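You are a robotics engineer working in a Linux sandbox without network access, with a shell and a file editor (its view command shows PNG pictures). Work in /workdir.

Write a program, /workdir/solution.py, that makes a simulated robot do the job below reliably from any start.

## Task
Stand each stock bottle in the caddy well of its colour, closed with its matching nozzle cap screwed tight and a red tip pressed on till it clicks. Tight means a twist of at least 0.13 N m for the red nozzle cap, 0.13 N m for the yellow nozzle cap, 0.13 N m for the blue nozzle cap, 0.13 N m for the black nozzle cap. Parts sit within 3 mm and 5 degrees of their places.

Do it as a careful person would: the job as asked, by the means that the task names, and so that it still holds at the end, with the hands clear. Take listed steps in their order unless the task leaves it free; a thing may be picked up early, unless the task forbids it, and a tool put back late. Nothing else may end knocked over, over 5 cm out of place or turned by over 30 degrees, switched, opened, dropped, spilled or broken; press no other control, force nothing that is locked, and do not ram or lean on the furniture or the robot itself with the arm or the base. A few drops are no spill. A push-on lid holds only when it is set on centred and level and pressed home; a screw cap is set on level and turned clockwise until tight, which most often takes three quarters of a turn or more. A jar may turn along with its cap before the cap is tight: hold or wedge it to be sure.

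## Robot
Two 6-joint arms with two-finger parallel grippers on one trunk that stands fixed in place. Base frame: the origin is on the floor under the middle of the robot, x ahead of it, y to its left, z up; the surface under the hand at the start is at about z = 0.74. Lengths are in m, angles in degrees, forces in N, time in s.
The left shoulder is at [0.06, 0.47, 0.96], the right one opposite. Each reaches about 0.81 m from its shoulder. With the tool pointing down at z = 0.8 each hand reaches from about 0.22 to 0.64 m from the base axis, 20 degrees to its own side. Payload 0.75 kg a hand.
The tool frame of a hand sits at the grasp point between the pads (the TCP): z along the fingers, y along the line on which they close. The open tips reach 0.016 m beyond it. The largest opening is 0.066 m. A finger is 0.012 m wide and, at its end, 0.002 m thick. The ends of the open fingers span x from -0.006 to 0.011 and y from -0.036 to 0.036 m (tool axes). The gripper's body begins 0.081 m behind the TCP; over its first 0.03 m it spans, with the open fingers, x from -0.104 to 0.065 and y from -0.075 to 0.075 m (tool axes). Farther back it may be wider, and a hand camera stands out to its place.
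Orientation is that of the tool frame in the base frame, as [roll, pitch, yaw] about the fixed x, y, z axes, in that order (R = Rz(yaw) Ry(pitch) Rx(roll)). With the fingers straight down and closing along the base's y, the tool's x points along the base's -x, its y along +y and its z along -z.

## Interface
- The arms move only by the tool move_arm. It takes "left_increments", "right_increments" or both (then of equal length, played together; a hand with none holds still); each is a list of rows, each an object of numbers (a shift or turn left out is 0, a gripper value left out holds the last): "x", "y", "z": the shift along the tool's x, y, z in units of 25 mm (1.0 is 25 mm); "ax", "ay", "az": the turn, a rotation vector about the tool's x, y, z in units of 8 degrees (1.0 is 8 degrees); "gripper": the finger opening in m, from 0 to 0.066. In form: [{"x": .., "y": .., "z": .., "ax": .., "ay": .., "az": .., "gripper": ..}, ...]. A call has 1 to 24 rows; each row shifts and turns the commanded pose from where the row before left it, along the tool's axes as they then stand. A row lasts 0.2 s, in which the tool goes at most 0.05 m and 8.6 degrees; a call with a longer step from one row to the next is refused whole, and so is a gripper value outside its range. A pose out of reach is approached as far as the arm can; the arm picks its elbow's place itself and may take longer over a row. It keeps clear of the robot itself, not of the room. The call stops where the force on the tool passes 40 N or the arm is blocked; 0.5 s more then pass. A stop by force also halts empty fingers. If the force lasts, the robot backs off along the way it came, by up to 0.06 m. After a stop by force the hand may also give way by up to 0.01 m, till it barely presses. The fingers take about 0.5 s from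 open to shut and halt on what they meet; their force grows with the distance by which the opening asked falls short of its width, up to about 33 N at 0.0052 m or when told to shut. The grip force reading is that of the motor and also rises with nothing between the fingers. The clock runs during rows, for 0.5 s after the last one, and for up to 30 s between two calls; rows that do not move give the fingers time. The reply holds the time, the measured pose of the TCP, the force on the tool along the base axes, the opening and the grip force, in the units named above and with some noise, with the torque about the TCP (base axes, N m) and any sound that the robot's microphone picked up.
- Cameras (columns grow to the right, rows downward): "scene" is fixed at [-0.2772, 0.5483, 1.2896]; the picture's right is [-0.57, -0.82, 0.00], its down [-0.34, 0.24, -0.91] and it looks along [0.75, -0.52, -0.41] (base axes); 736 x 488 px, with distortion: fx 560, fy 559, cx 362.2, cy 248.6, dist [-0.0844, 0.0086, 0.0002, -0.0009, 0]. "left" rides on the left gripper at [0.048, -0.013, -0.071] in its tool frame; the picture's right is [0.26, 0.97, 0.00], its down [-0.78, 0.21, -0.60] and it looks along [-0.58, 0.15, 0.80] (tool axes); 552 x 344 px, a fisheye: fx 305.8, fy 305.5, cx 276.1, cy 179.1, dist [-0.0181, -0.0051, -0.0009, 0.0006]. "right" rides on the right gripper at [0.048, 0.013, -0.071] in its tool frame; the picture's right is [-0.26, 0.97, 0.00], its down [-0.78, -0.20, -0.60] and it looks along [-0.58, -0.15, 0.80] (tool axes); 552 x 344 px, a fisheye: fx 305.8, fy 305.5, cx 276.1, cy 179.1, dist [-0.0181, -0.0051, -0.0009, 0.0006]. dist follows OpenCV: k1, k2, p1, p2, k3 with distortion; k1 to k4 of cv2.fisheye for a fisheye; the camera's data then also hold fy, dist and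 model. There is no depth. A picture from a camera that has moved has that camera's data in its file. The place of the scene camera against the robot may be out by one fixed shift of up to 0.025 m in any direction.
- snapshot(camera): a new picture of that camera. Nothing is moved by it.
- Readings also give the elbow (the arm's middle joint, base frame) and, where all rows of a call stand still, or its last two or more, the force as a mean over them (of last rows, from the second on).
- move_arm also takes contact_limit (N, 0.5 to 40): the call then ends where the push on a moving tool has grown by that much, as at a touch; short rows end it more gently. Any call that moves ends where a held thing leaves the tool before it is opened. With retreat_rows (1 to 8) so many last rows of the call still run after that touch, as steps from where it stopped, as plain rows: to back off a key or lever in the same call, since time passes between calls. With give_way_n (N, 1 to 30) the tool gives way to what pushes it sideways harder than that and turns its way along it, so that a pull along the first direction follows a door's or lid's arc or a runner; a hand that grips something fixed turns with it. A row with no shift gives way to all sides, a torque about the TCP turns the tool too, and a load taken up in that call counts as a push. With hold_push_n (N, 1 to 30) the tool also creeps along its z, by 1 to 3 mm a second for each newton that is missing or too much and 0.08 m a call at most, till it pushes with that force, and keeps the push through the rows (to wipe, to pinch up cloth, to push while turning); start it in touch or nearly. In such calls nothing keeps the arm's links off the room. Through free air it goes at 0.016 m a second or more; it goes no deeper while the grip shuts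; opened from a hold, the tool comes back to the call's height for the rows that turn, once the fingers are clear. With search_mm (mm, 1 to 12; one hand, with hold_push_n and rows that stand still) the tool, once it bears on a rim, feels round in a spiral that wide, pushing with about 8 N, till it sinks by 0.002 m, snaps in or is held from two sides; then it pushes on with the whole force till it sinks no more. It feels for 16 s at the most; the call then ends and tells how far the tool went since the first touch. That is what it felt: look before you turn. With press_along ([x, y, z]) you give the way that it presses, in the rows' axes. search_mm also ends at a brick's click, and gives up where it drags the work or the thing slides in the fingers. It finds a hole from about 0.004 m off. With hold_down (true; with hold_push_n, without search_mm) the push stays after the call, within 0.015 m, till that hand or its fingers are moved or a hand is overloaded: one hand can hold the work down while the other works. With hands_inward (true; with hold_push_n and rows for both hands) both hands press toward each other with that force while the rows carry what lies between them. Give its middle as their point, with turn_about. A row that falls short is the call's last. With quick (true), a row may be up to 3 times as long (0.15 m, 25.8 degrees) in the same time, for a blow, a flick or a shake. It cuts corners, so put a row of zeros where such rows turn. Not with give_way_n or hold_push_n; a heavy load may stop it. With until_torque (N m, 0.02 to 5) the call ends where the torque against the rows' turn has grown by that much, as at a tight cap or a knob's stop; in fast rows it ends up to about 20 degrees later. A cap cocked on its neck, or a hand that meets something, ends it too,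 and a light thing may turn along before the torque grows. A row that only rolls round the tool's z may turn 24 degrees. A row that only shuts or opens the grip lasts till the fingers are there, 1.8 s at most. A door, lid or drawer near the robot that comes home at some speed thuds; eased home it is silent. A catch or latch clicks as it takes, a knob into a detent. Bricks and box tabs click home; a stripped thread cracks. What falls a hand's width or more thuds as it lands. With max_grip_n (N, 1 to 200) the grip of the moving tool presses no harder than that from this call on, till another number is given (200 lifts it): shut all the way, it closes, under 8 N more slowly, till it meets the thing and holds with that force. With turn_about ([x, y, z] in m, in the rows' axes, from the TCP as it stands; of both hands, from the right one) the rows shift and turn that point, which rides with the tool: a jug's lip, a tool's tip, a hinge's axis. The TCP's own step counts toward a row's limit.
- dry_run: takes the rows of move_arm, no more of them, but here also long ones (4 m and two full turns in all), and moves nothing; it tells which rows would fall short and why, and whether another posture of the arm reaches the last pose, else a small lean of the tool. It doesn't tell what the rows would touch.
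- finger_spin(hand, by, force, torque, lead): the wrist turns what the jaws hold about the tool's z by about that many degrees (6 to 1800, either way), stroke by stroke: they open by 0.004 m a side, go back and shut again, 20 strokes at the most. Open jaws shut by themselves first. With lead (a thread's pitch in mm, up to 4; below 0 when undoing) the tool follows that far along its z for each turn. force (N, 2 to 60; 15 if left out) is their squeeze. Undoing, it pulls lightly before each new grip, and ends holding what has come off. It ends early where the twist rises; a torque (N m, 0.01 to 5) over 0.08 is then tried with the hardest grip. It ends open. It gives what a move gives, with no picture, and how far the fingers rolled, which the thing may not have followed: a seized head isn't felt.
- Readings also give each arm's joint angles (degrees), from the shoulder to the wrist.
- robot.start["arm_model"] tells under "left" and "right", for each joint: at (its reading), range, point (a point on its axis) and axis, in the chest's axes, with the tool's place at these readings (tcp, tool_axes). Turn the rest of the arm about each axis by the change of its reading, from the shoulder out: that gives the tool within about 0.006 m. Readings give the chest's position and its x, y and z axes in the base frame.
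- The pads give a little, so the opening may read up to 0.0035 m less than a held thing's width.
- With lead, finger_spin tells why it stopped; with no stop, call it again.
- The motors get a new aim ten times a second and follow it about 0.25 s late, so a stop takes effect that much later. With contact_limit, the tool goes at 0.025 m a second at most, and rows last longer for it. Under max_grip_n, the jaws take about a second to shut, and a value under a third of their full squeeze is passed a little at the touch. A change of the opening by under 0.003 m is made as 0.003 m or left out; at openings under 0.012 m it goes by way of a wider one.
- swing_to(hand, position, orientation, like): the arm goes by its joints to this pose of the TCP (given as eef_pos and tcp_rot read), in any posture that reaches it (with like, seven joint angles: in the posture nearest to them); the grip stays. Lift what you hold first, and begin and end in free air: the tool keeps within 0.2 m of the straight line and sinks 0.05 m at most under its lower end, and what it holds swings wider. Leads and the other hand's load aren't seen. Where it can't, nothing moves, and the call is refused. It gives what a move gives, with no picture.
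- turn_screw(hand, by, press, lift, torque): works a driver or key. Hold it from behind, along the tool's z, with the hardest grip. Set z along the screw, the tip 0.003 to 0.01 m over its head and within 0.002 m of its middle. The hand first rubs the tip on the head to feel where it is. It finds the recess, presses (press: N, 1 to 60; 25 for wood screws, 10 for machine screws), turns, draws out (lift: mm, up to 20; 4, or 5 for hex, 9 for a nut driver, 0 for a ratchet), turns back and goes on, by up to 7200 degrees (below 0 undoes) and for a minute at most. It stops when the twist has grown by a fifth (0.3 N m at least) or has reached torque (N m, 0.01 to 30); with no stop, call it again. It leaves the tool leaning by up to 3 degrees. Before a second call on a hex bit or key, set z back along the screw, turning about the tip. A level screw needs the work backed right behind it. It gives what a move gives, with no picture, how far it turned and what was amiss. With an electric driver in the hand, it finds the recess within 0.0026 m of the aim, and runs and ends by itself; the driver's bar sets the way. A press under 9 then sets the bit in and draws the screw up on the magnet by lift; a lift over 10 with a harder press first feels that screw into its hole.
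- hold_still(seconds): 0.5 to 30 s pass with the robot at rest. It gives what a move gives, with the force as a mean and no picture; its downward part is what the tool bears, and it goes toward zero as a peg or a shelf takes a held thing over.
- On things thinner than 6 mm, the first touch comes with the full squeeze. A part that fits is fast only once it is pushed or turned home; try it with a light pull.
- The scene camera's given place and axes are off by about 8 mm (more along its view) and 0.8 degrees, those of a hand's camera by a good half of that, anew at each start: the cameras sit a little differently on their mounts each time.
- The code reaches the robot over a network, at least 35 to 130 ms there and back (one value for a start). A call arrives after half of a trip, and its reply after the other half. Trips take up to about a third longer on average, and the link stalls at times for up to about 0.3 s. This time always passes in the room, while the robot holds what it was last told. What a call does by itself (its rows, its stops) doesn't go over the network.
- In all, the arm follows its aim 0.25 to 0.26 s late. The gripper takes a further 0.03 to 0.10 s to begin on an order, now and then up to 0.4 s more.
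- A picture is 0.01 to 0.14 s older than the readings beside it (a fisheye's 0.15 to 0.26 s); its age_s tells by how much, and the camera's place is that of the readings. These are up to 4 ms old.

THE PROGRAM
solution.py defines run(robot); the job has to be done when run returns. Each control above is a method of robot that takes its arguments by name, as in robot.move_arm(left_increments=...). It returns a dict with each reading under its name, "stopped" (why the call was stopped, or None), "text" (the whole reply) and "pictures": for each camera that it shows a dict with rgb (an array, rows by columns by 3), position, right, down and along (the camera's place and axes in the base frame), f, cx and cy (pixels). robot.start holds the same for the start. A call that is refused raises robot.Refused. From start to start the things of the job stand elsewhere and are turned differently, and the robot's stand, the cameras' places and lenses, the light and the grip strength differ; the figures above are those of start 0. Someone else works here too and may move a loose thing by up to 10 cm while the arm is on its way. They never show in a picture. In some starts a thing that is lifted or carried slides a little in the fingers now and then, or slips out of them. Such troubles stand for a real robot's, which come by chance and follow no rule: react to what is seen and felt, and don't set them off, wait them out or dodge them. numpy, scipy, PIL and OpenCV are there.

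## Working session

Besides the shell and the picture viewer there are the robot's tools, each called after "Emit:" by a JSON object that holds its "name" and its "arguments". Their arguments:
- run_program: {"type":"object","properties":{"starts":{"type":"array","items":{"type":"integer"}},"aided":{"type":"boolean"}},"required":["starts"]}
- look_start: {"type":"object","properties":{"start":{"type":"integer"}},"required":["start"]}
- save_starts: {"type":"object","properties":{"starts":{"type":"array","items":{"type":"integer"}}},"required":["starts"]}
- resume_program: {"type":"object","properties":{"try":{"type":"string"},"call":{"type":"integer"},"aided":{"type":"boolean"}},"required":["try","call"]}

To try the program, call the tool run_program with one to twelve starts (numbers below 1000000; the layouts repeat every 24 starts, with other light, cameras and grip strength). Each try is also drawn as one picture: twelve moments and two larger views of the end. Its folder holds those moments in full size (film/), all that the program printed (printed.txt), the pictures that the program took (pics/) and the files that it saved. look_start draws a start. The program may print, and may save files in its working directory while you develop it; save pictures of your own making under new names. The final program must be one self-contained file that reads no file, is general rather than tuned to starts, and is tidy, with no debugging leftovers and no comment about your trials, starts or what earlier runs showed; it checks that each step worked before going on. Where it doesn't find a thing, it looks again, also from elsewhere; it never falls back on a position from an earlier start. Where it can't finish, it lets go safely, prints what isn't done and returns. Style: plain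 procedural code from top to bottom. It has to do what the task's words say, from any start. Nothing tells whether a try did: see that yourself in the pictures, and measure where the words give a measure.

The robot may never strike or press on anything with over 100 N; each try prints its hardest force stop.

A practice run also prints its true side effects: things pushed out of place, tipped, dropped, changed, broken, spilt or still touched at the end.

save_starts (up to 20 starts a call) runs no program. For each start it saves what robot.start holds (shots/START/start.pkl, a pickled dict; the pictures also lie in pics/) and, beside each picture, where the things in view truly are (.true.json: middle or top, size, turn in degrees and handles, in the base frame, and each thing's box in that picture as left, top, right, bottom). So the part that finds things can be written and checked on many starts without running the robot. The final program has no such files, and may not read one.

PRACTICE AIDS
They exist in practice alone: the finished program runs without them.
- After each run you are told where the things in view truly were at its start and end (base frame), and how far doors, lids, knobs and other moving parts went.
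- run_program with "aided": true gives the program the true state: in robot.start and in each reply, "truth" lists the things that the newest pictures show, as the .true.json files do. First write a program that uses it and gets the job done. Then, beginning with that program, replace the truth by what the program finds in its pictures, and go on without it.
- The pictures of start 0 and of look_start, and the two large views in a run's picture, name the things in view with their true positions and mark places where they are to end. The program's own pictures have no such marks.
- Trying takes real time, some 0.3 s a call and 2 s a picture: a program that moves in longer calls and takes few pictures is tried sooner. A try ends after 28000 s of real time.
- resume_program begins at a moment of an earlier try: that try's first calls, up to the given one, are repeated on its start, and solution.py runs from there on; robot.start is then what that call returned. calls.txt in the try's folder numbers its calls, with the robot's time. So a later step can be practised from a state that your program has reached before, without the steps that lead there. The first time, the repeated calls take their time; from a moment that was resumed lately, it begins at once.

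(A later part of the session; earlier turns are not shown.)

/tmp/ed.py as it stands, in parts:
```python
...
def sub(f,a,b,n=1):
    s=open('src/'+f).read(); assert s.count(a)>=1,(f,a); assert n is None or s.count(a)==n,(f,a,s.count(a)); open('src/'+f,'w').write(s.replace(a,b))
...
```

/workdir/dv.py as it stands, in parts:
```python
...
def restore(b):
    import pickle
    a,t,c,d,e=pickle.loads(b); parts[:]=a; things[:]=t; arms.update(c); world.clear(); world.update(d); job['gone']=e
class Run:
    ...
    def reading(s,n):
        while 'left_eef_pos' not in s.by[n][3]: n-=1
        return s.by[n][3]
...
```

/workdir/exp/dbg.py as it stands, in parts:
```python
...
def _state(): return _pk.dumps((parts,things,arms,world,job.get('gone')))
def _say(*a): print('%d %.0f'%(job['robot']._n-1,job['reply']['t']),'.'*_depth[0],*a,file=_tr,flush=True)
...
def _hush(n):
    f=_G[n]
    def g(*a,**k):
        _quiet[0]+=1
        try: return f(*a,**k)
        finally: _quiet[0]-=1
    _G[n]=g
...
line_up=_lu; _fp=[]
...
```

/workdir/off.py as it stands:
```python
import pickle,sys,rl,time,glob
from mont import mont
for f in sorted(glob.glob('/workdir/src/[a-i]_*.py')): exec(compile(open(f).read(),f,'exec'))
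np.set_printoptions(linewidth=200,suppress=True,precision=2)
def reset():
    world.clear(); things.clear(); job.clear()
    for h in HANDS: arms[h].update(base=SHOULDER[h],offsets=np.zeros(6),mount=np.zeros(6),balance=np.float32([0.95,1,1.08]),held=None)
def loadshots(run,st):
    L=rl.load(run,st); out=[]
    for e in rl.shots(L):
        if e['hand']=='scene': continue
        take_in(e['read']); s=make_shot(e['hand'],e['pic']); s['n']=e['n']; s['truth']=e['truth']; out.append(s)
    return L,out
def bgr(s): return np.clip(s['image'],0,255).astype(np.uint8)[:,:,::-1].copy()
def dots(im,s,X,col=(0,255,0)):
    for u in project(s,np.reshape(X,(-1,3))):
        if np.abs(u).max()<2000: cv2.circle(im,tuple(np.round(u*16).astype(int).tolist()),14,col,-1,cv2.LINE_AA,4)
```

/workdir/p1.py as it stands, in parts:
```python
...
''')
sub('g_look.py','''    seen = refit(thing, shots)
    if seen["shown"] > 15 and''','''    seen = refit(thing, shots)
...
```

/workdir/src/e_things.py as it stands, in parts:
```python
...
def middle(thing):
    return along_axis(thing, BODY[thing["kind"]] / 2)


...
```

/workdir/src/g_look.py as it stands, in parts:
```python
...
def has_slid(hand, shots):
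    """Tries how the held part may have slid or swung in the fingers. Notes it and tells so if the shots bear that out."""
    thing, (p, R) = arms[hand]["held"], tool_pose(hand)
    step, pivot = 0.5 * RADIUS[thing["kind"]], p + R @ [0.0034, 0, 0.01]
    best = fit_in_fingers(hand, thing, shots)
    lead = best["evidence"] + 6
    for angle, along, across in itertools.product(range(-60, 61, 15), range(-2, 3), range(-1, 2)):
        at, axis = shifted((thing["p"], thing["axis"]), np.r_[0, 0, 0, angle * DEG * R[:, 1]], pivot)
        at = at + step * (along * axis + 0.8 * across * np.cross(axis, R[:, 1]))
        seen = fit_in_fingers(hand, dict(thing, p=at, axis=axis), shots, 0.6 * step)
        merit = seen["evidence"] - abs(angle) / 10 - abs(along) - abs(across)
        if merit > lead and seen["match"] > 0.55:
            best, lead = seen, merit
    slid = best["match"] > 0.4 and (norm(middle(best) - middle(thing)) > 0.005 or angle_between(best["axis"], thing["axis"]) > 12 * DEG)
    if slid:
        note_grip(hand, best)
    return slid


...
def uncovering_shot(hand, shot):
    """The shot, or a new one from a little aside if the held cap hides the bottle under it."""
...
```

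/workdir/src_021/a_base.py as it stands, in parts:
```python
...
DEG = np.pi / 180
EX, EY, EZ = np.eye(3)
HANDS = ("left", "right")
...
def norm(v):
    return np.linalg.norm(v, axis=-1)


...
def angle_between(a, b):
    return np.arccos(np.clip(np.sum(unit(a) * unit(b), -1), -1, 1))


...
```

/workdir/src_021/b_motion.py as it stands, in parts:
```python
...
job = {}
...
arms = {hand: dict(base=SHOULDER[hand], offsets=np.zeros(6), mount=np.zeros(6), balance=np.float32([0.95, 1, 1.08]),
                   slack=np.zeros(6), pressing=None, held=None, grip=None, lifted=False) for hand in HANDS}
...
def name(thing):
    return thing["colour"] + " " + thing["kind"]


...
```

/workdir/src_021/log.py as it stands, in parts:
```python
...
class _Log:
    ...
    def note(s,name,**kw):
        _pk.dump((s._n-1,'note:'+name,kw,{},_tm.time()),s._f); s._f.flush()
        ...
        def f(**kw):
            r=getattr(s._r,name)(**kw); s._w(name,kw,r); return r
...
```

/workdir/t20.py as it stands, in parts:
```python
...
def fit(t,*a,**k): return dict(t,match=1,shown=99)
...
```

```bash
cd /workdir; cat t49.py; cat dv.py | head -70
```

```text
from dv import *
import glob
for d in sorted(glob.glob('runs/01[789]_start*')+glob.glob('runs/021_start*')):
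    run,st=int(d[5:8]),int(d.split('start')[1]); r=Run(run,st); seen=set()
    for e in r.states:
        if e[2]['fn']!='grasp': continue
        restore(e[2]['state']); T=r.reading(e[0]).get('truth') or []
        for t in loose_parts(*PROFILE):
            if not known(t) or t['done'] or middle(t)[2]>.85: continue
            c=[x for x in T if t['kind'] in x['name'] and t['colour'] in x['name']]
            if not c: continue
            x=min(c,key=lambda x:norm(np.array(x['centre'])-middle(t))); dd=norm(np.array(x['centre'])-middle(t))*1000; tilt=angle_between(t['axis'],EZ)/DEG
            if dd<25 and (abs(tilt-x['tilt'])>6 or not is_flat(t) and tilt>5) and (t['number'],round(x['tilt']/10)) not in seen:
                seen.add((t['number'],round(x['tilt']/10))); print(run,st,e[0],name(t),t['number'],'tilt %.0f true %d d %.0f'%(tilt,x['tilt'],dd),'edge %.0f'%(beyond_edge('board',BOARD_HALF,middle(t))*1000),'<<<' if abs(tilt-x['tilt'])>6 else '')
from off import *
def restore(b):
    import pickle
    a,t,c,d,e=pickle.loads(b); parts[:]=a; things[:]=t; arms.update(c); world.clear(); world.update(d); job['gone']=e
class Run:
    def __init__(s,run,st):
        s.L=rl.load(run,st,decode=False); s.by={e[0]:e for e in s.L if not e[1].startswith('note')}
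        s.fits=[e for e in s.L if e[1]=='note:fit']; s.states=[e for e in s.L if e[1]=='note:state']
    def reading(s,n):
        while 'left_eef_pos' not in s.by[n][3]: n-=1
        return s.by[n][3]
    def shot(s,n):
        (h,p),=s.by[n][3]['pictures'].items(); p=dict(p,rgb=cv2.imdecode(p['rgb'],1)[:,:,::-1].copy())
        keep={k:dict(v) for k,v in arms.items()}
        for a in arms.values(): a['held']=None
        take_in(s.reading(n)); x=prepare(make_shot(h,p)); x['n']=n; x['truth']=s.by[n][3].get('truth')
        for k in keep: arms[k].update(keep[k])
        return x
    def state(s,n,fn=None):
        e=[e for e in s.states if e[0]<=n and (fn is None or e[2]['fn']==fn)][-1]; restore(e[2]['state']); take_in(s.reading(e[0])); return e
def crop(s,fs,n=400,zoom=.6,mask=False):
    if isinstance(fs,dict): fs=[fs]
    u=project(s,np.vstack([hull_points(f) for f in fs])); c=(u.min(0)+u.max(0))/2; h=max((u.max(0)-u.min(0)).max()*zoom,20); k=n/2/h
    im=bgr(s)
    if mask: im=(im*(0.6+0.4*s['clear'][...,None])).astype(np.uint8)
    im=cv2.warpAffine(im,np.array([[k,0,n/2-k*c[0]],[0,k,n/2-k*c[1]]]),(n,n),flags=cv2.INTER_CUBIC)
    for f in fs:
        for p in project(s,outline(f,s['at'],RADIUS[f['kind']]/6)[0]): cv2.circle(im,tuple(np.round((p-c)*k+n/2).astype(int).tolist()),1,(0,255,0),-1)
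    return im
def tr(s,kind=None):
    return [(t['name'],np.round(np.array(t.get('centre',t.get('top')))*1000,1).tolist(),t.get('tilt')) for t in s['truth'] or [] if kind is None or kind in t['name']]
def commanded(r,hand):
    """commanded joint angles after each call (valid until the first stop)"""
    p,R=read_pose(r.by[0][3],hand); out={}; q=read_joints(r.by[0][3],hand)
    for n in sorted(r.by):
        e=r.by[n]; rows=e[2].get(hand+'_increments')
        if not rows: continue
        for w in rows:
            p=p+R@np.array([w.get(k,0) for k in 'xyz'])*.025; R=R@turn(np.array([w.get(k,0) for k in('ax','ay','az')])*8*DEG)
        rd=read_joints(e[3],hand)
        if e[3]['stopped']: p,R=read_pose(e[3],hand)
        out[n]=(inverse(SHOULDER[hand],p,R,rd),rd)
    return out
```

```bash
cd /workdir; cat src/e_things.py
```

```text
# ---------------------------------------------------------------- finding the parts

def along_axis(thing, height):
    return thing["p"] + height * thing["axis"]


def middle(thing):
    return along_axis(thing, BODY[thing["kind"]] / 2)


def length(thing):
    return PROFILE[thing["kind"]][-1, 0]


def hull_points(thing, count=16):
    rings = [ring_directions(count) * radius + EZ * height for height, radius in PROFILE[thing["kind"]][1:-1]]
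    return thing["p"] + np.vstack(rings) @ turn_onto(EZ, thing["axis"]).T


def beyond_edge(fixture, half, points):
    return (np.abs((points - world[fixture][0]) @ world[fixture][1])[..., :2] - half).max(-1)


def ground(points):
    return np.where(beyond_edge("board", BOARD_HALF, points) < 0, BOARD_Z, TABLE_Z)


def resting_height(kind, axis):
    """How high the middle of a part with this axis is over its lowest point."""
    height, radius = PROFILE[kind].T
    return np.max((BODY[kind] / 2 - height) * axis[2] + radius * norm(axis[:2]))


def outline(thing, eye, spacing):
    """The outline of a part as seen from eye: points, tangents, outward directions, and which bound its colour."""
    profile, a = PROFILE[thing["kind"]], thing["axis"]
    level = (eye - thing["p"]) @ a
    toward = eye - along_axis(thing, level)
    frame = np.array([unit(toward), np.cross(a, unit(toward)), a])
    view = (eye - thing["p"]) @ frame.T
    normals = unit(np.diff(profile, axis=0)) * [1, -1]
    limits = normals[:, 0] * profile[:-1, 1] - normals[:, 1] * (level - profile[:-1, 0])
    parts = []
    for k, ((sideways, upward), (height, radius)) in enumerate(zip(normals, profile)):
        if abs(limits[k]) < sideways * view[0]:
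            for angle in np.arccos(limits[k] / (sideways * view[0])) * np.array([1, -1]):
                out = np.array([np.cos(angle), np.sin(angle), 0])
                points, tangents = line_points(*[z * EZ + r * out for z, r in profile[k:k + 2]], spacing)
                parts.append((points, tangents, 0 * points + sideways * out + upward * EZ))
        if radius > 0:
            out = ring_directions(int(2 * np.pi * radius / spacing) + 6)
            below, above = (normals[j, 0] * view[0] * out[:, 0] > limits[j] for j in (k - 1, k))
            painted = thing["kind"] == "bottle" and abs(height - BODY["bottle"]) < 1e-6
            out, mean = out[above if painted else below != above], (0, 1) if painted else normals[k - 1] + normals[k]
            parts.append((height * EZ + radius * out, np.cross(EZ, out), mean[0] * out + mean[1] * EZ))
    points, tangents, outward = map(np.vstack, zip(*parts))
    rays = points[:, None] + unit(view - points)[:, None] * np.linspace(-2, 2, 20)[:, None] * RADIUS[thing["kind"]]
    within = norm(rays[..., :2]) < np.interp(rays[..., 2], *profile[1:-1].T, left=0, right=0) - 0.0008
    shown = ~within.any(1) | ((outward[:, 2] == 1) & (outward[:, 0] == 0))
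    coloured = (points[:, 2] < BODY["bottle"] + 1e-6)[shown]
    return thing["p"] + points[shown] @ frame, tangents[shown] @ frame, outward[shown] @ frame, coloured


def view_of(thing, shot):
    """The clear view of a shot, without what stands between the camera and this part."""
    clear, (p, R) = shot["clear"].copy(), world["caddy"]
    for other in other_things(thing):
        if norm(middle(other) - shot["at"]) < norm(middle(thing) - shot["at"]):
            blot(clear, shot, hull_points(other), 1)
    ends = (np.array([middle(thing), shot["at"]]) - p) @ R
    if not ((ends > [*CADDY_HALF, 0]).all(0).any() or (ends[:, :2] < -CADDY_HALF).all(0).any()):
        blot(clear, shot, caddy_corners(), 1)
    return clear


def thing_misses(thing, shot, clear, reach):
    """The edge misses along a part's outline; also which points bound its colour, its contrast there, and how fully each point counts."""
    radius, pixel = RADIUS[thing["kind"]], norm(middle(thing) - shot["at"]) / shot["focus"][0]
    points, along, outward, coloured = outline(thing, shot["at"], max(3.5 * pixel, radius / 8))
    worth = np.minimum(1.4 * norm(project(shot, points + pixel * along) - project(shot, points)), 1)
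    J, miss, weight = edge_misses(shot, points, along, outward, reach, middle(thing), shot["maps"][thing["colour"]], clear,
                                  np.where(coloured, 0.25, 0.6), radius / pixel * (0.35 if thing["kind"] == "bottle" else 0.05))
    inner, outer = (project(shot, points + share * radius * unit(outward)) for share in (-0.35, 0.3))
    contrast = sample(shot["maps"][thing["colour"]], inner) * sample(clear, inner) - sample(shot["maps"][thing["colour"]], outer)
    sunk = (beyond_edge("caddy", CADDY_HALF, points) < 0) & ((points - world["caddy"][0]) @ world["caddy"][1][:, 2] < 0.004)
    return J, miss, np.where(sunk, -1, weight), coloured, contrast, worth


def views_of(thing, shots, most=8):
    """The nearest shots that show some of the part, each with its clear view."""
    views = []
    for shot in sorted(shots, key=lambda shot: norm(middle(thing) - shot["at"])):
        pixels = project(shot, hull_points(thing, 8))
        if len(views) < most and sample(shot["clear"], pixels).mean() > 0.1:
            clear = view_of(thing, shot)
            if sample(clear, pixels).mean() > 0.1:
                views.append((shot, clear))
    return views


def reach_for(thing, shot, slack):
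    """The pixels within which to seek the edges of a part that may be off by slack."""
    return int(min(3 + slack * shot["focus"][0] / norm(middle(thing) - shot["at"]), 40))


def fit(thing, views, spread, frame=np.eye(3), slack=0.005):
    """The part moved to where its outline meets the edges in the views, with how well they agree then.

    spread tells how far it may shift and turn along the axes of frame, slack how far off the edges may be at first.
    """
    thing, total, axes = dict(thing, agreement=0, contrast=0, evidence=0, match=0, shown=0), np.zeros(6), np.kron(np.eye(2), frame)
    if not views:
        return thing
    for share in (1, 0.7, 0.5, 0.3, 0.15, 0):
        reaches = [reach_for(thing, shot, share * slack) for shot, _ in views]
        blocks = [thing_misses(thing, *view, reach) for view, reach in zip(views, reaches)]
        J, miss, weight, coloured, contrast, worth = map(np.concatenate, zip(*blocks))
        change = robust_step(J @ axes, miss, weight, np.array(spread), -total, max(reaches))
        total += change
        thing["p"], thing["axis"] = shifted((thing["p"], thing["axis"]), axes @ change, middle(thing))
    left, shown = miss - J @ axes @ change, weight >= 0
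    met = np.clip(weight / 0.5, 0, 1) * np.exp(-0.5 * (left / 1.3) ** 2)
    thing["shown"] = shown.sum()
    thing["match"] = np.sum((weight > 0.12) & (np.abs(left) < 2)) / (shown.sum() + 5)
    thing["agreement"] = met[shown & coloured].sum() / (np.sum(shown & coloured) + 5)
    thing["contrast"] = contrast[shown & coloured].sum() / (np.sum(shown & coloured) + 5)
    thing["evidence"] = (met - 0.4 + (contrast - 0.2) * coloured)[shown] @ worth[shown]
    return thing


def levelled(thing):
    """The part standing or lying flat on board or table under its middle."""
    kind, axis = thing["kind"], thing["axis"]
    flat = EZ if axis[2] > 0.7 else unit(unit(axis * [1, 1, 0]) - EZ * 0.05 * (kind == "tip"))
    centre = np.r_[middle(thing)[:2], ground(middle(thing)) + resting_height(kind, flat)]
    return dict(thing, p=centre - flat * BODY[kind] / 2, axis=flat)


def rested(thing):
    """The part laid exactly on board or table, if it stands or lies flat there."""
    level = levelled(thing)
    near = angle_between(thing["axis"], level["axis"]) < (10 if thing["kind"] == "tip" else 5) * DEG
    return level if near and norm(middle(level) - middle(thing)) < 0.004 else thing


def votes(maps, points):
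    """How much the points look like the colour, over the shots that show them."""
    seen = sum(sample(image, project(shot, points)) for shot, image in maps)
    return seen[..., 0] / (seen[..., 1] + 0.3)


def likely_poses(part, shots, centre, extent):
    """A few poses, well apart, in which the part would fill a patch of its colour and no more."""
    kind, radius, half, maps = part["kind"], RADIUS[part["kind"]], BODY[part["kind"]] / 2, []
    for shot in shots:
        clear = shot["clear"].copy()
        for corners in [caddy_corners()] + [hull_points(other) for other in other_things(part)]:
            blot(clear, shot, corners, 1)
        maps.append((shot, np.dstack([shot["maps"][part["colour"]] * clear, clear])))
    grid = np.stack(np.meshgrid(*[np.arange(c - e, c + e, 0.45 * radius) for c, e in zip(centre[:2], extent)], [0.0]), -1)[:, :, 0]
    grid[..., 2] = ground(grid)
    allowed = (beyond_edge("caddy", CADDY_HALF, grid) > 0.5 * radius) & (grid[..., 0] > world["board"][0][0] - 0.21)
    ring = ring_directions(6)
    inner = np.vstack([0.55 * radius * ring[k::2] + z * half * EZ for k, z in ((0, -0.75), (1, 0), (0, 0.75))])
    outer = np.vstack([1.7 * radius * ring[k::2] + z * half * EZ for k, z in ((0, -0.5), (1, 0.5))]
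                      + [0.5 * radius * ring[::2] + z * (half + 0.7 * radius) * EZ for z in (-1, 1)])
    found = []
    for tilt in {"bottle": (0, 50, 90), "cap": (0, 20, 90, 140), "tip": (0, 55, 93, 130)}[kind]:
        axes = np.sin(tilt * DEG) * ring_directions(16 if tilt else 1) + np.cos(tilt * DEG) * EZ
        places = grid + resting_height(kind, axes[0]) * EZ
        near = votes(maps, places)
        standing_out = (near - cv2.blur(near, (11, 11))) * allowed
        standing_out *= standing_out > 0.5 * cv2.dilate(standing_out, np.ones((7, 7)))
        places = places.reshape(-1, 3)[np.argsort(-standing_out.ravel())[:400]]
        turns = np.array([turn_onto(EZ, axis).T for axis in axes])
        fills, spills = (votes(maps, places[:, None, None] + points @ turns).mean(-1) for points in (inner, outer))
        scores = (fills - 0.9 * spills).ravel()
        for _ in range(3 if tilt else 6):
            best = scores.argmax()
            place, axis = places[best // len(axes)], axes[best % len(axes)]
            found.append((scores[best], dict(part, p=place - half * axis, axis=axis)))
            scores[np.repeat(norm(places - place) < (2 if tilt else 0.8) * radius, len(axes))] = -1
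    top = max(score for score, _ in found)
    return [pose for score, pose in found if score > max(0.08, 0.5 * top)]


def turned_round(thing):
    """The part as it would lie with its ends exchanged."""
    axis = thing["axis"] * [-1, -1, 1 if is_flat(thing) else -1]
    return dict(thing, p=middle(thing) - axis * BODY[thing["kind"]] / 2, axis=axis)


def is_flat(thing):
    return abs(thing["axis"][2]) < 0.06 or thing["axis"][2] > 0.999


def refit(thing, shots):
    """The best fit of a part that rests at its place or, if it fits poorly there, a little beside it."""
    spread = [0.005, 0.005, 0.0003, 0.005, 0.005, 0.3] if is_flat(thing) else [0.004, 0.004, 0.001, 0.04, 0.04, 0.2]
    best = fit(thing, views_of(thing, shots), spread, slack=0.006)
    if best["shown"] > 15 and best["match"] < 0.75:
        for shift in np.vstack([0.007 * ring_directions(6), 0.015 * ring_directions(12)]):
            guess = dict(thing, p=thing["p"] + shift)
            seen = fit(guess, views_of(guess, shots), spread)
            if seen["evidence"] > best["evidence"] + 3 and seen["match"] > max(best["match"], 0.6):
                best = seen
    return best


def likelier(tilted, level):
    """A part is taken to be tilted only if that fits clearly better."""
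    return level if level["evidence"] > tilted["evidence"] - 0.1 * abs(tilted["evidence"]) else tilted


def best_fit(thing, shots, slack):
    """The best of the fits for a part as guessed, level, on the other side of the board's edge and, if it lies, the other way round."""
    views, lying, flat = views_of(thing, shots), abs(thing["axis"][2]) < 0.7 and thing["kind"] != "cap", is_flat(thing)
    spread = [0.01, 0.01, 0.0005, 0.01, 0.01, 0.3] if flat else [0.01, 0.01, 0.002, 0.1, 0.1, 0.3]
    fits = [fit(thing, views, spread, slack=slack)]
    if flat and abs(beyond_edge("board", BOARD_HALF, middle(fits[0]))) < RADIUS[thing["kind"]]:
        level = middle(thing)[2] - resting_height(thing["kind"], thing["axis"])
        step = (BOARD_Z - TABLE_Z) * np.sign(BOARD_Z + TABLE_Z - 2 * level)
        fits.append(fit(dict(fits[0], p=fits[0]["p"] + step * EZ), views, spread, slack=slack))
        fits = [max(fits, key=lambda entry: entry["evidence"])]
    if lying:
        fits.append(fit(turned_round(fits[0]), views, spread, slack=0.003))
    best = max(fits, key=lambda entry: entry["evidence"])
    return rested(best) if flat else likelier(best, best_fit(levelled(best), shots, slack))


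def well_floor(colour):
    p, R = world["caddy"]
    return p + R @ (WELLS[COLOURS.index(colour)] - WELL_DEPTH * EZ), R[:, 2]


def perches(part):
    """The places and axes off the ground that a part may have: in a well, on a neck or on a nozzle."""
    if part["kind"] == "bottle":
        return [well_floor(colour) for colour in COLOURS]
    below, height = ("bottle", CAP_SET) if part["kind"] == "cap" else ("cap", TIP_HOME + 0.003)
    return [(along_axis(thing, height), thing["axis"]) for thing in things if thing["kind"] == below and thing["axis"][2] > 0.9 and not thing["riders"]]


def plausible(thing, least=0.6):
    """Seen from above a bottle shows little of its colour, so edges all along its outline make up for that."""
    return thing["agreement"] + max(thing["match"] - 0.7, 0) > least and thing["contrast"] > (0.08 if thing["match"] > 0.8 else 0.15)


def search(part, shots, centres, extent, least=0.6):
    """The part where the shots show it best within regions round these centres, or None."""
    poses = [pose for centre in centres for pose in likely_poses(part, shots, centre, extent)]
    poses += [dict(part, p=p, axis=axis) for p, axis in perches(part)]
    if "p" in part:
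        poses.append(refit(part, shots))
    fits = [best_fit(pose, shots, 0.6 * RADIUS[part["kind"]]) for pose in poses]
    found = max((entry for entry in fits if plausible(entry, least)), key=lambda entry: entry["evidence"], default=None)
    return found and best_fit(found, shots, 0.002)
```

```bash
cd /workdir; cat > t54.py <<'E'
# true tilt of held parts at line_up vs believed
from dv import *
import glob
for d in sorted(glob.glob('runs/019_start*')+glob.glob('runs/021_start*')):
    run,st=int(d[5:8]),int(d.split('start')[1]); r=Run(run,st); out=[]
    for e in r.states:
        if e[2]['fn']!='line_up': continue
        restore(e[2]['state']); ns=e[2]['shots']; h=[h for h in HANDS if arms[h]['lifted']][0]; t=arms[h]['held']
        T=r.reading(ns[0]).get('truth') or []
        c=[x for x in T if t['kind'] in x['name'] and t['colour'] in x['name']]
        if not c: continue
        x=min(c,key=lambda x:norm(np.array(x['centre'])-middle(t)))
        out.append('%s%d:%d/%.0f'%(t['kind'][0],ns[0],x['tilt'],angle_between(t['axis'],EZ)/DEG))
    print(run,st,' '.join(out))
E
./py t54.py
```

```text
19 120 c96:1/1 t177:1/1 c273:0/0 t413:0/2 c517:1/1 t591:2/1 c696:0/2 t771:1/1
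19 122 c96:1/1 t174:1/2 c273:0/1 t349:1/0 t367:3/1 t469:2/2 c590:2/1 t672:2/1 c787:1/0
19 123 c96:2/1 t174:2/1 c276:1/1 t357:2/1 c466:1/1 t548:2/1 c715:1/1 t800:1/3
19 126 c99:1/1 t172:1/1 c268:0/1 t406:0/3 c505:1/1 t583:1/0 c674:3/1 t748:2/2
19 127 c95:1/1 t188:1/0 c367:1/1 t446:1/1 c541:0/1 t613:1/1 c806:1/0 t879:1/0
19 128 c95:1/1 t170:1/0 t214:5/1 c319:0/2 t394:2/0 c487:1/1 t570:1/2 c665:0/1 t740:2/1
19 129 c93:2/1 t188:1/1 c279:1/1 t364:2/1 c467:4/2 t540:4/0 c638:2/1 t719:1/2
19 132 c100:2/2 t184:1/2 c284:1/1 t362:1/1 c462:0/1 t535:1/1 c630:1/0 t716:2/1
19 134 c93:0/1 t160:2/3 c256:0/1 t333:1/0 c430:3/1 t502:1/0 c600:1/0 t698:2/2
19 140 c97:3/4 t171:2/3 c266:1/1 t344:1/0 c440:3/1 t524:17/1 c755:0/2 t829:2/1
19 142 c90:1/1 t158:2/1 c333:3/0 t401:174/3 t442:179/4 t565:1/1 c658:1/1 t727:2/4 c896:1/1 t967:1/1
19 143 c94:1/1 t175:3/1 c266:0/0 t339:1/3 c438:2/1 t513:1/0 c616:0/1 t688:1/2
21 122 c96:1/1 t184:1/1 c347:1/1 t425:1/0 c520:1/1 t624:4/4 c731:2/1 t810:1/1
21 148 c89:0/1 t168:1/2 c266:1/1 t349:2/6 c445:1/1 t519:2/1 c615:0/1 t699:0/1
21 149 c156:0/1 t233:3/1 c328:2/1 t406:2/1 c503:1/1 t577:1/1 c678:2/1 t756:1/1
21 154 c98:2/0 t173:1/3 c289:1/1 t381:17/6 c482:1/1 t558:2/3 c654:0/1 t738:1/2
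21 155 c96:2/1 t173:2/2 c277:1/1 t360:3/2 c454:0/1 t536:1/1 c632:1/3 t706:0/1
21 157 c94:2/2 t174:1/3 c274:1/1 t351:2/1 c446:1/2 t530:7/2 c692:1/2 t765:2/1
21 159 c91:2/1 t167:1/1 c255:1/1 t340:1/1 c443:1/0 t517:0/2 c608:1/1 t747:1/0
21 160 c94:2/1 t164:8/8 c264:1/1 c398:1/0 t469:1/2 c619:0/1 t765:1/2
21 161 c87:1/2 t165:1/1 c256:0/1 t329:1/3 c427:2/1 t513:3/0 c641:2/2 t722:0/2
21 162 c100:1/2 t176:7/4 c271:1/1 t344:2/3 c437:1/1 t513:0/2 c608:1/1 t687:1/1
21 163 c90:0/1 t175:1/3 c274:2/1 t357:0/1 c461:3/1 t540:3/0 c667:0/1 t755:0/1
21 165 c152:1/1 t229:1/1 c323:1/1 t399:2/2 c503:1/0 t585:2/2 c682:0/1 t754:1/2
```

```bash
cd /workdir; cat > /tmp/e.py <<'E'
from ed import *
sub('g_look.py','lead = best["evidence"] + 6','lead = best["evidence"] + 10')
sub('g_look.py','abs(angle) / 10 - abs(along)','abs(angle) / 4 - abs(along)')
E
./py /tmp/e.py; cat exp/dbg.py; cat mk.sh; cat src/log.py
```

```text
# ---- development wrapper: logs state and fits
import copy as _cp, base64 as _b64, zlib as _z, traceback as _tb
np.set_printoptions(linewidth=200,suppress=True,precision=1)
_G=globals(); _depth=[0]; _nt=[0]; _MAXT=8; _tr=open('trace.txt','w')
def _state(): return _pk.dumps((parts,things,arms,world,job.get('gone')))
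def _say(*a): print('%d %.0f'%(job['robot']._n-1,job['reply']['t']),'.'*_depth[0],*a,file=_tr,flush=True)
def _short(x):
    if isinstance(x,dict) and 'kind' in x: return name(x)+str(x['number'])
    if isinstance(x,str): return x
    return ''
def _wrap(n,after=None,state=True):
    f=_G[n]
    def g(*a,**k):
        if state: job['robot'].note('state',fn=n,state=_state()); _say(n,*[s for s in map(_short,a) if s]); _depth[0]+=1
        try: r=f(*a,**k)
        except (RuntimeError,ValueError) as e:
            if not hasattr(e,'told'):
                e.told=1; _say('!!',e,_tb.format_exc()[-900:] if isinstance(e,ValueError) else ''); _nt[0]+=1
                if _nt[0]>=_MAXT: raise KeyError('too many troubles')
            raise
        finally: _depth[0]-=state
        if after: after(r,*a,**k)
        return r
    _G[n]=g
def _fit(r,t,views,spread,frame=np.eye(3),slack=.005):
    if _quiet[0]: return
    job['robot'].note('fit',before={k:t[k] for k in('kind','colour','number','p','axis')},after={k:v for k,v in r.items() if k!='riders'},shots=[s.get('n') for s,_ in views],ats=[s['at'] for s,_ in views],spread=spread,frame=frame,state=_state())
    _say(' fit',name(t),[s.get('n') for s,_ in views],'d',(middle(r)-middle(t))@frame*1000,'%.1f'%(angle_between(r['axis'],t['axis'])/DEG),'m%.2f a%.2f c%.2f'%(r['match'],r['agreement'],r['contrast']))
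_quiet=[0]
def _hush(n):
    f=_G[n]
    def g(*a,**k):
        _quiet[0]+=1
        try: return f(*a,**k)
        finally: _quiet[0]-=1
    _G[n]=g
_wrap('fit',_fit,False); _hush('take_stock'); _hush('search')
_wrap('take_shot',lambda r,h:r.update(n=job['robot']._n-1),False)
_plan={}
_wrap('plan_grasp',lambda r,*a,**k:_plan.update(r),False)
def _desc(h,t):
    g=arms[h]['grip']; return '[%d. %d. %.1f %.0f]'%((([.0034,0,_plan['depth']]-g[0])@g[1])*1000,np.arctan2(g[1][0],-g[1][2])/DEG,_plan['depth']*1000,_plan['opening']*1000)
def _F(h): r=job['reply']; return 'F%s o%.1f %s %s'%(np.array(r[h+'_contact_force']),r[h+'_opening']*1000,r['stopped'] or '',r.get('heard',''))
_wrap('shut_on',lambda r,h,t,o:_say(' shut',h,_desc(h,t),'cost %.1f'%_plan['cost'],'e',(tool_pose(h)[0]-_plan['p'])*1000,_F(h),job['reply'][h+'_gripper_force']),False)
_wrap('bear_down',lambda r,h,p,R,ax,d,f:_say(' bear',f,'e',(tool_pose(h)[0]-p)*1000,'%.1f'%(norm(turn_vector(tool_pose(h)[1]@R.T))/DEG),_F(h)),False)
_wrap('come_near',lambda r,h,p,R,w:_say(' near e',(tool_pose(h)[0]-p-w)*1000,'%.1f'%(norm(turn_vector(tool_pose(h)[1]@R.T))/DEG),_F(h)),False)
_wrap('spin_cap',lambda r,c,by,f,**k:_say(' spin %.0f turned %.0f'%(by,c['turned']),'T',job['reply']['right_torque'][2],'e',(tool_pose('right')[0]-c['p']-.018*EZ)*1000,_F('right')[:50]),False)
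_wrap('twist',lambda r:_say(' twist %.2f'%r),False)
_wrap('fit_caddy',lambda r,s,*a:_say(' caddy',[x.get('n') for x in s],(r[0][0]-world['caddy'][0])*1000,'%.2f'%r[1]),False)
_wrap('absent',lambda r,p,s:r and _say(' ABSENT',name(p)),False)
_wrap('take_stock',lambda r,s:_say(' stock missing',[name(p) for p in parts if not known(p)]))
_hush('check_grip'); _g={}
def _cg(h,shots,f=check_grip):
    g=arms[h]['grip']; f(h,shots); n=arms[h]['grip']; t=arms[h]['held']; c=BODY[t['kind']]/2
    _say(' grip',name(t),[s.get('n') for s in shots],'unchanged' if n is g else ((n[0]+c*n[1]-g[0]-c*g[1])*1000,round(angle_between(n[1],g[1])/DEG,1)))
check_grip=_cg
def _lu(h,base,shots,f=line_up):
    job['robot'].note('state',fn='line_up',state=_state(),shots=[s.get('n') for s in shots]); t=arms[h]['held']; a=(t['p'],base['p'],shots[-1]['at']); _fp.clear(); r=f(h,base,shots); shots=max(_fp,key=lambda e:e[0])[2]
    _say(' line_up held',(t['p']-a[0])*1000,'base',(base['p']-a[1])*1000,'side',(shots[-1]['at']-a[2])*1000,r,[round(e[0]) for e in _fp]); return r
line_up=_lu; _fp=[]
_wrap('fit_pair',lambda r,*a:_fp.append(r),False)
_wrap('settle',lambda r,h,p,R,*a:norm(tool_pose(h)[0]-p)>.002 and _say(' UNSETTLED',(tool_pose(h)[0]-p)*1000,_F(h)),False)
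for _n in 'survey seek close_bottle bring_to_station grasp set_down set_cap_on screw_tight press_tip_on aim side_shots stand_in_well lay_aside lay_handier free_hands let_go work'.split(): _wrap(_n)
_run=run
def run(robot):
    robot=_Log(robot)
    try:
        if 'RESUME' not in _G: _run(robot)
        else:
            a,b,c,d,e=_pk.loads(_z.decompress(_b64.b64decode(RESUME))); parts[:]=a; things[:]=b; arms.update(c); world.update(d); job.update(robot=robot,gone=e); take_in(robot.start)
            try: resumed()
            except RuntimeError as t: print('Trouble',t)
    except Exception: print(_tb.format_exc()[-900:])
    job['robot'].note('state',fn='end',state=_state()); print('END t=%.0f'%job['reply']['t'],sum(p['done'] for p in parts),'of 4')
#!/bin/bash
# ./mk.sh [extra files]: development build
cd /workdir; cat src/[a-i]_*.py src/log.py exp/dbg.py "$@" > solution.py; python3 -c "import ast;ast.parse(open('solution.py').read())"
import pickle as _pk, time as _tm
class _Log:
    def __init__(s,robot):
        s._r=robot; s.start=robot.start; s.Refused=robot.Refused; s._f=open('log.pkl','wb'); s._n=0; s._w('start',{},robot.start)
    def _w(s,name,kw,r):
        r2=dict(r); r2['pictures']={c:{k:(cv2.imencode('.png',v[:,:,::-1])[1] if k=='rgb' else v) for k,v in p.items()} for c,p in r.get('pictures',{}).items()}
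        _pk.dump((s._n,name,kw,r2,_tm.time()),s._f); s._f.flush(); s._n+=1
    def note(s,name,**kw):
        _pk.dump((s._n-1,'note:'+name,kw,{},_tm.time()),s._f); s._f.flush()
    def __getattr__(s,name):
        def f(**kw):
            r=getattr(s._r,name)(**kw); s._w(name,kw,r); return r
        return f
```

```bash
cd /workdir; cat t20.py; cat t32.py
```

```text
# planning dry run with a perfect robot
exec(open('off.py').read())
import traceback
G=globals(); clock=[0.0]; VERB='-v' in sys.argv; stat={}
def setq(hand,q):
    arms[hand]['read']=q-arms[hand]['offsets']
    a=arms[hand]
    if a['held']:
        p,R=tool_pose(hand); put(a['held'],p+R@a['grip'][0],R@a['grip'][1])
def follow(hand,path,lead=1,touching=False,**o):
    require(np.isfinite(path).all(),'reach'); require(((path>JOINT_LOW-.01)&(path<JOINT_HIGH+.01)).all(),'joint limit %s'%(np.array(path)[-1]/DEG))
    clock[0]+=len(path)*.2+.7
    if 'until_torque' in o or (touching and stat.get('spun',0)>0 and hand=='right'): stat['spun']=stat.get('spun',0)+(path[-1][5]-joints(hand)[5])/DEG
    if not touching: setq(hand,path[-1])
    job['reply']=dict(stopped=None,left_gripper_force=0,right_gripper_force=0,right_torque=[0,0,.3*(stat.get('spun',0)>440)]); job['heard']='snap'; return job['reply']
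def press(hand,steps,**o):
    q=joints(hand); P=[]
    for p,R,f in steps: q=inverse(arms[hand]['base'],p,R,q); P.append(q)
    r=follow(hand,np.array(P),touching=True,**o); setq(hand,q); return r
def twist(): return job['reply']['right_torque'][2]
def set_fingers(hand,w):
    clock[0]+=1; p,R=tool_pose(hand)
    if w==0:
        t=min(things,key=lambda t:part_gap(p+R[:,2]*.01,t['kind'],t['p'],t['axis'])+(.01 if t['kind']=='bottle' else 0)); w=2*RADIUS[t['kind']]-.001
        if t['kind']!='cap': stat['spun']=0
    arms[hand]['width']=w
def look(hand): clock[0]+=1.2; stat['looks']=stat.get('looks',0)+1; return dict(at=np.zeros(3))
def fit(t,*a,**k): return dict(t,match=1,shown=99)
def line_up(*a): return True
def wait(*a): return job['reply']
def check_done(s): pass
def undisturbed(): return True
def refit(t,*a): return fit(t)
def views_of(*a): return []
def fit_caddy(*a): return world['caddy'],1
def survey(*a): return []
def calibrate(s): return True
def take_stock(s): pass
def find_caddy(s): pass
def take_in(r): job['reply']=dict(left_gripper_force=0,right_gripper_force=0)
def get_bearings(): return []
def wrapf(n,fmt):
    f=G[n]
    def g(*a,**k):
        t0=time.process_time(); r=f(*a,**k); stat[n]=stat.get(n,0)+time.process_time()-t0; s=fmt(r,*a,**k)
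        if s: out.append(s)
        return r
    G[n]=g
last={}
wrapf('plan_grasp',lambda r,*a,**k:last.update(r))
wrapf('shut_on',lambda r,h,t,o:'%s%s:%s%d/%d=%.0f'%(t['colour'][:3] if t['kind']=='bottle' else '',t['kind'][0],h[0].upper(),(([.0034,0,last['depth']]-arms[h]['grip'][0])@arms[h]['grip'][1])*1000+.5,np.round(np.arctan2(arms[h]['grip'][1][0],-arms[h]['grip'][1][2])/DEG),last['cost']))
wrapf('set_down',lambda r,h,p,a:'@%d,%d'%(p[0]*1000,p[1]*1000))
wrapf('side_shots',lambda r,*a:'' if r else 'NOSIDE')
wrapf('lay_handier',lambda r,*a:'RELAY' if r else 'norelay')
def _nw(r,h,a,b):
    if r is not None: return ''
    lo=family(arms[h]['held']) if arms[h]['held'] else ()
    g=arm_gaps(h,np.array([a,b]),arms[h]['width'],lo,loaded=bool(lo))
    return 'NOWAY(%s %s %s %s %s %s)'%(h,sys._getframe(2).f_code.co_name,sys._getframe(3).f_code.co_name,g.argmin(1),np.round(g.min(1)*1000),np.round(np.array([a,b])/DEG).tolist()) if VERB else 'NOWAY'
wrapf('find_way',_nw)
wrapf('stand_in_well',lambda r,*a:'\n   ')
wrapf('plan_station',lambda *a:''); wrapf('plan_view',lambda *a:'')
class Rb: start=None; Refused=KeyError
for st in [int(a) for a in sys.argv[1:] if a!='-v']:
    reset(); w,a,_=pickle.load(open(f'/tmp/c{st}.pkl','rb')); world.update(w); out=[]; clock[0]=0; stat.clear()
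    for p in parts: p.update(riders=[],done=False,turned=0,troubles=0); p.pop('p',None)
    for t in pickle.load(open(f'/tmp/th{st}.pkl','rb')): note_found(parts[t['number']],rested(t))
    for h in HANDS: arms[h].update(read=inverse(SHOULDER[h],np.array(PARKING[h]),tool_axes(0,0,0)),width=OPEN,lifted=False)
    t0=time.process_time()
    try: run(Rb)
    except Exception: traceback.print_exc()
    print(st,'L%d'%(st%24),'done %d'%sum(p['done'] for p in parts),'sim %.0f cpu %.0f'%(clock[0],time.process_time()-t0),{k:round(v) for k,v in stat.items() if k in('looks','plan_grasp','find_way','plan_station','plan_view')},'\n   ',' '.join(out).rstrip(),flush=True)
# take_stock replay on all surveys of a run: t32.py RUN:ST[:n..]; prints scores of true fits
from dv import *
for a in sys.argv[1:]:
    a=a.split(':'); st=int(a[1]); r=Run(int(a[0]),st)
    for e in r.states:
        if e[2]['fn']=='take_stock' and (len(a)<3 or str(e[0]) in a[2].split(',')):
            n0=[s for s in r.states if s[2]['fn']=='survey' and s[0]<e[0]][-1][0]
            restore(e[2]['state']); S=[r.shot(n) for n in range(n0,e[0]+1) if r.by[n][1]=='snapshot']; take_in(r.reading(e[0])); t0=time.time()
            take_stock(S); out=[]; T={}
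            for s in S:
                for t in s['truth'] or []:
                    if 'centre' in t: T[t['name'],tuple(np.round(t['centre'],2))]=t
            for p in parts:
                if not known(p): out.append('MISSING '+name(p)); continue
                c=along_axis(p,length(p)/2); d=min([norm(np.array(t['centre'])-c) for t in T.values() if t['name'].endswith(p['kind']) and t['name'].startswith(p['colour'])] or [0])
                f=best_fit(p,S,.002) if any(p is x for x in loose_parts(*PROFILE)) and not p['done'] else None
                if d>.008 or f and (f['agreement']<.65 or f['match']<.8): out.append('%s d%.0f'%(name(p),d*1000)+(' a%.2f c%.2f m%.2f'%(f['agreement'],f['contrast'],f['match']) if f else ''))
            print(st,e[0],'%.0fs'%(time.time()-t0),' | '.join(out),flush=True)
```

```bash
cd /workdir; python3 - <<'E'
s=open('exp/dbg.py').read()
s=s.replace("def _lu(","""_hush('has_slid')
def _hs(h,shots,f=has_slid):
    job['robot'].note('state',fn='has_slid',state=_state(),shots=[s.get('n') for s in shots]); t=arms[h]['held']; m,a=middle(t),t['axis']; r=f(h,shots)
    if r: _say(' SLID',name(t),[s.get('n') for s in shots],(middle(t)-m)*1000,'%.0f'%(angle_between(a,t['axis'])/DEG))
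    return r
has_slid=_hs
def _lu(""")
open('exp/dbg.py','w').write(s)
s=open('t20.py').read()
s=s.replace("def line_up(*a): return True","def line_up(*a): return True\ndef has_slid(*a): return False\ndef uncovering_shot(h,s): return s").replace("def fit(t,*a,**k): return dict(t,match=1,shown=99)","def fit(t,*a,**k): return dict(t,match=1,shown=99,evidence=50)")
open('t20.py','w').write(s)
E
./mk.sh; (timeout 500 ./py t20.py 50 > /tmp/a.txt 2>&1 &) ; timeout 520 ./py t32.py 21:160 19:123 21:154 2>&1 | tail -30; cat /tmp/a.txt
```

```text
160 54 48s blue bottle d4 a0.64 c0.53 m0.89
160 359 21s MISSING black bottle
160 605 24s MISSING black bottle
160 753 26s MISSING black bottle | red tip d10 a0.74 c0.49 m0.93
160 870 18s MISSING black bottle | red tip d11 a0.74 c0.50 m0.90
123 57 44s 
123 700 7s blue bottle d3 a0.63 c0.33 m0.93
123 905 0s 
154 54 42s blue bottle d3 a0.61 c0.54 m0.89
154 840 0s 
50 L2 done 4 sim 976 cpu 60 {'plan_grasp': 48, 'plan_station': 17, 'find_way': 8, 'looks': 57, 'plan_view': 4} 
    blab:L130/-20=0 @315,-64 c:R8/0=2 blab:L90/-85=1 t:L11/-85=7 norelay blab:R130/-20=0 
    redb:L130/-20=0 @315,-64 c:R8/0=2 redb:L90/-85=1 t:L11/85=9 norelay redb:L130/-20=0 
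    blub:L130/-20=0 @315,-64 c:R8/0=2 blub:L90/-85=1 t:R11/-66=3 norelay blub:L130/-40=1 
    yelb:L70/-70=1 @315,-64 c:R8/0=6 yelb:L90/-85=1 t:L11/-100=13 yelb:L130/20=1
```

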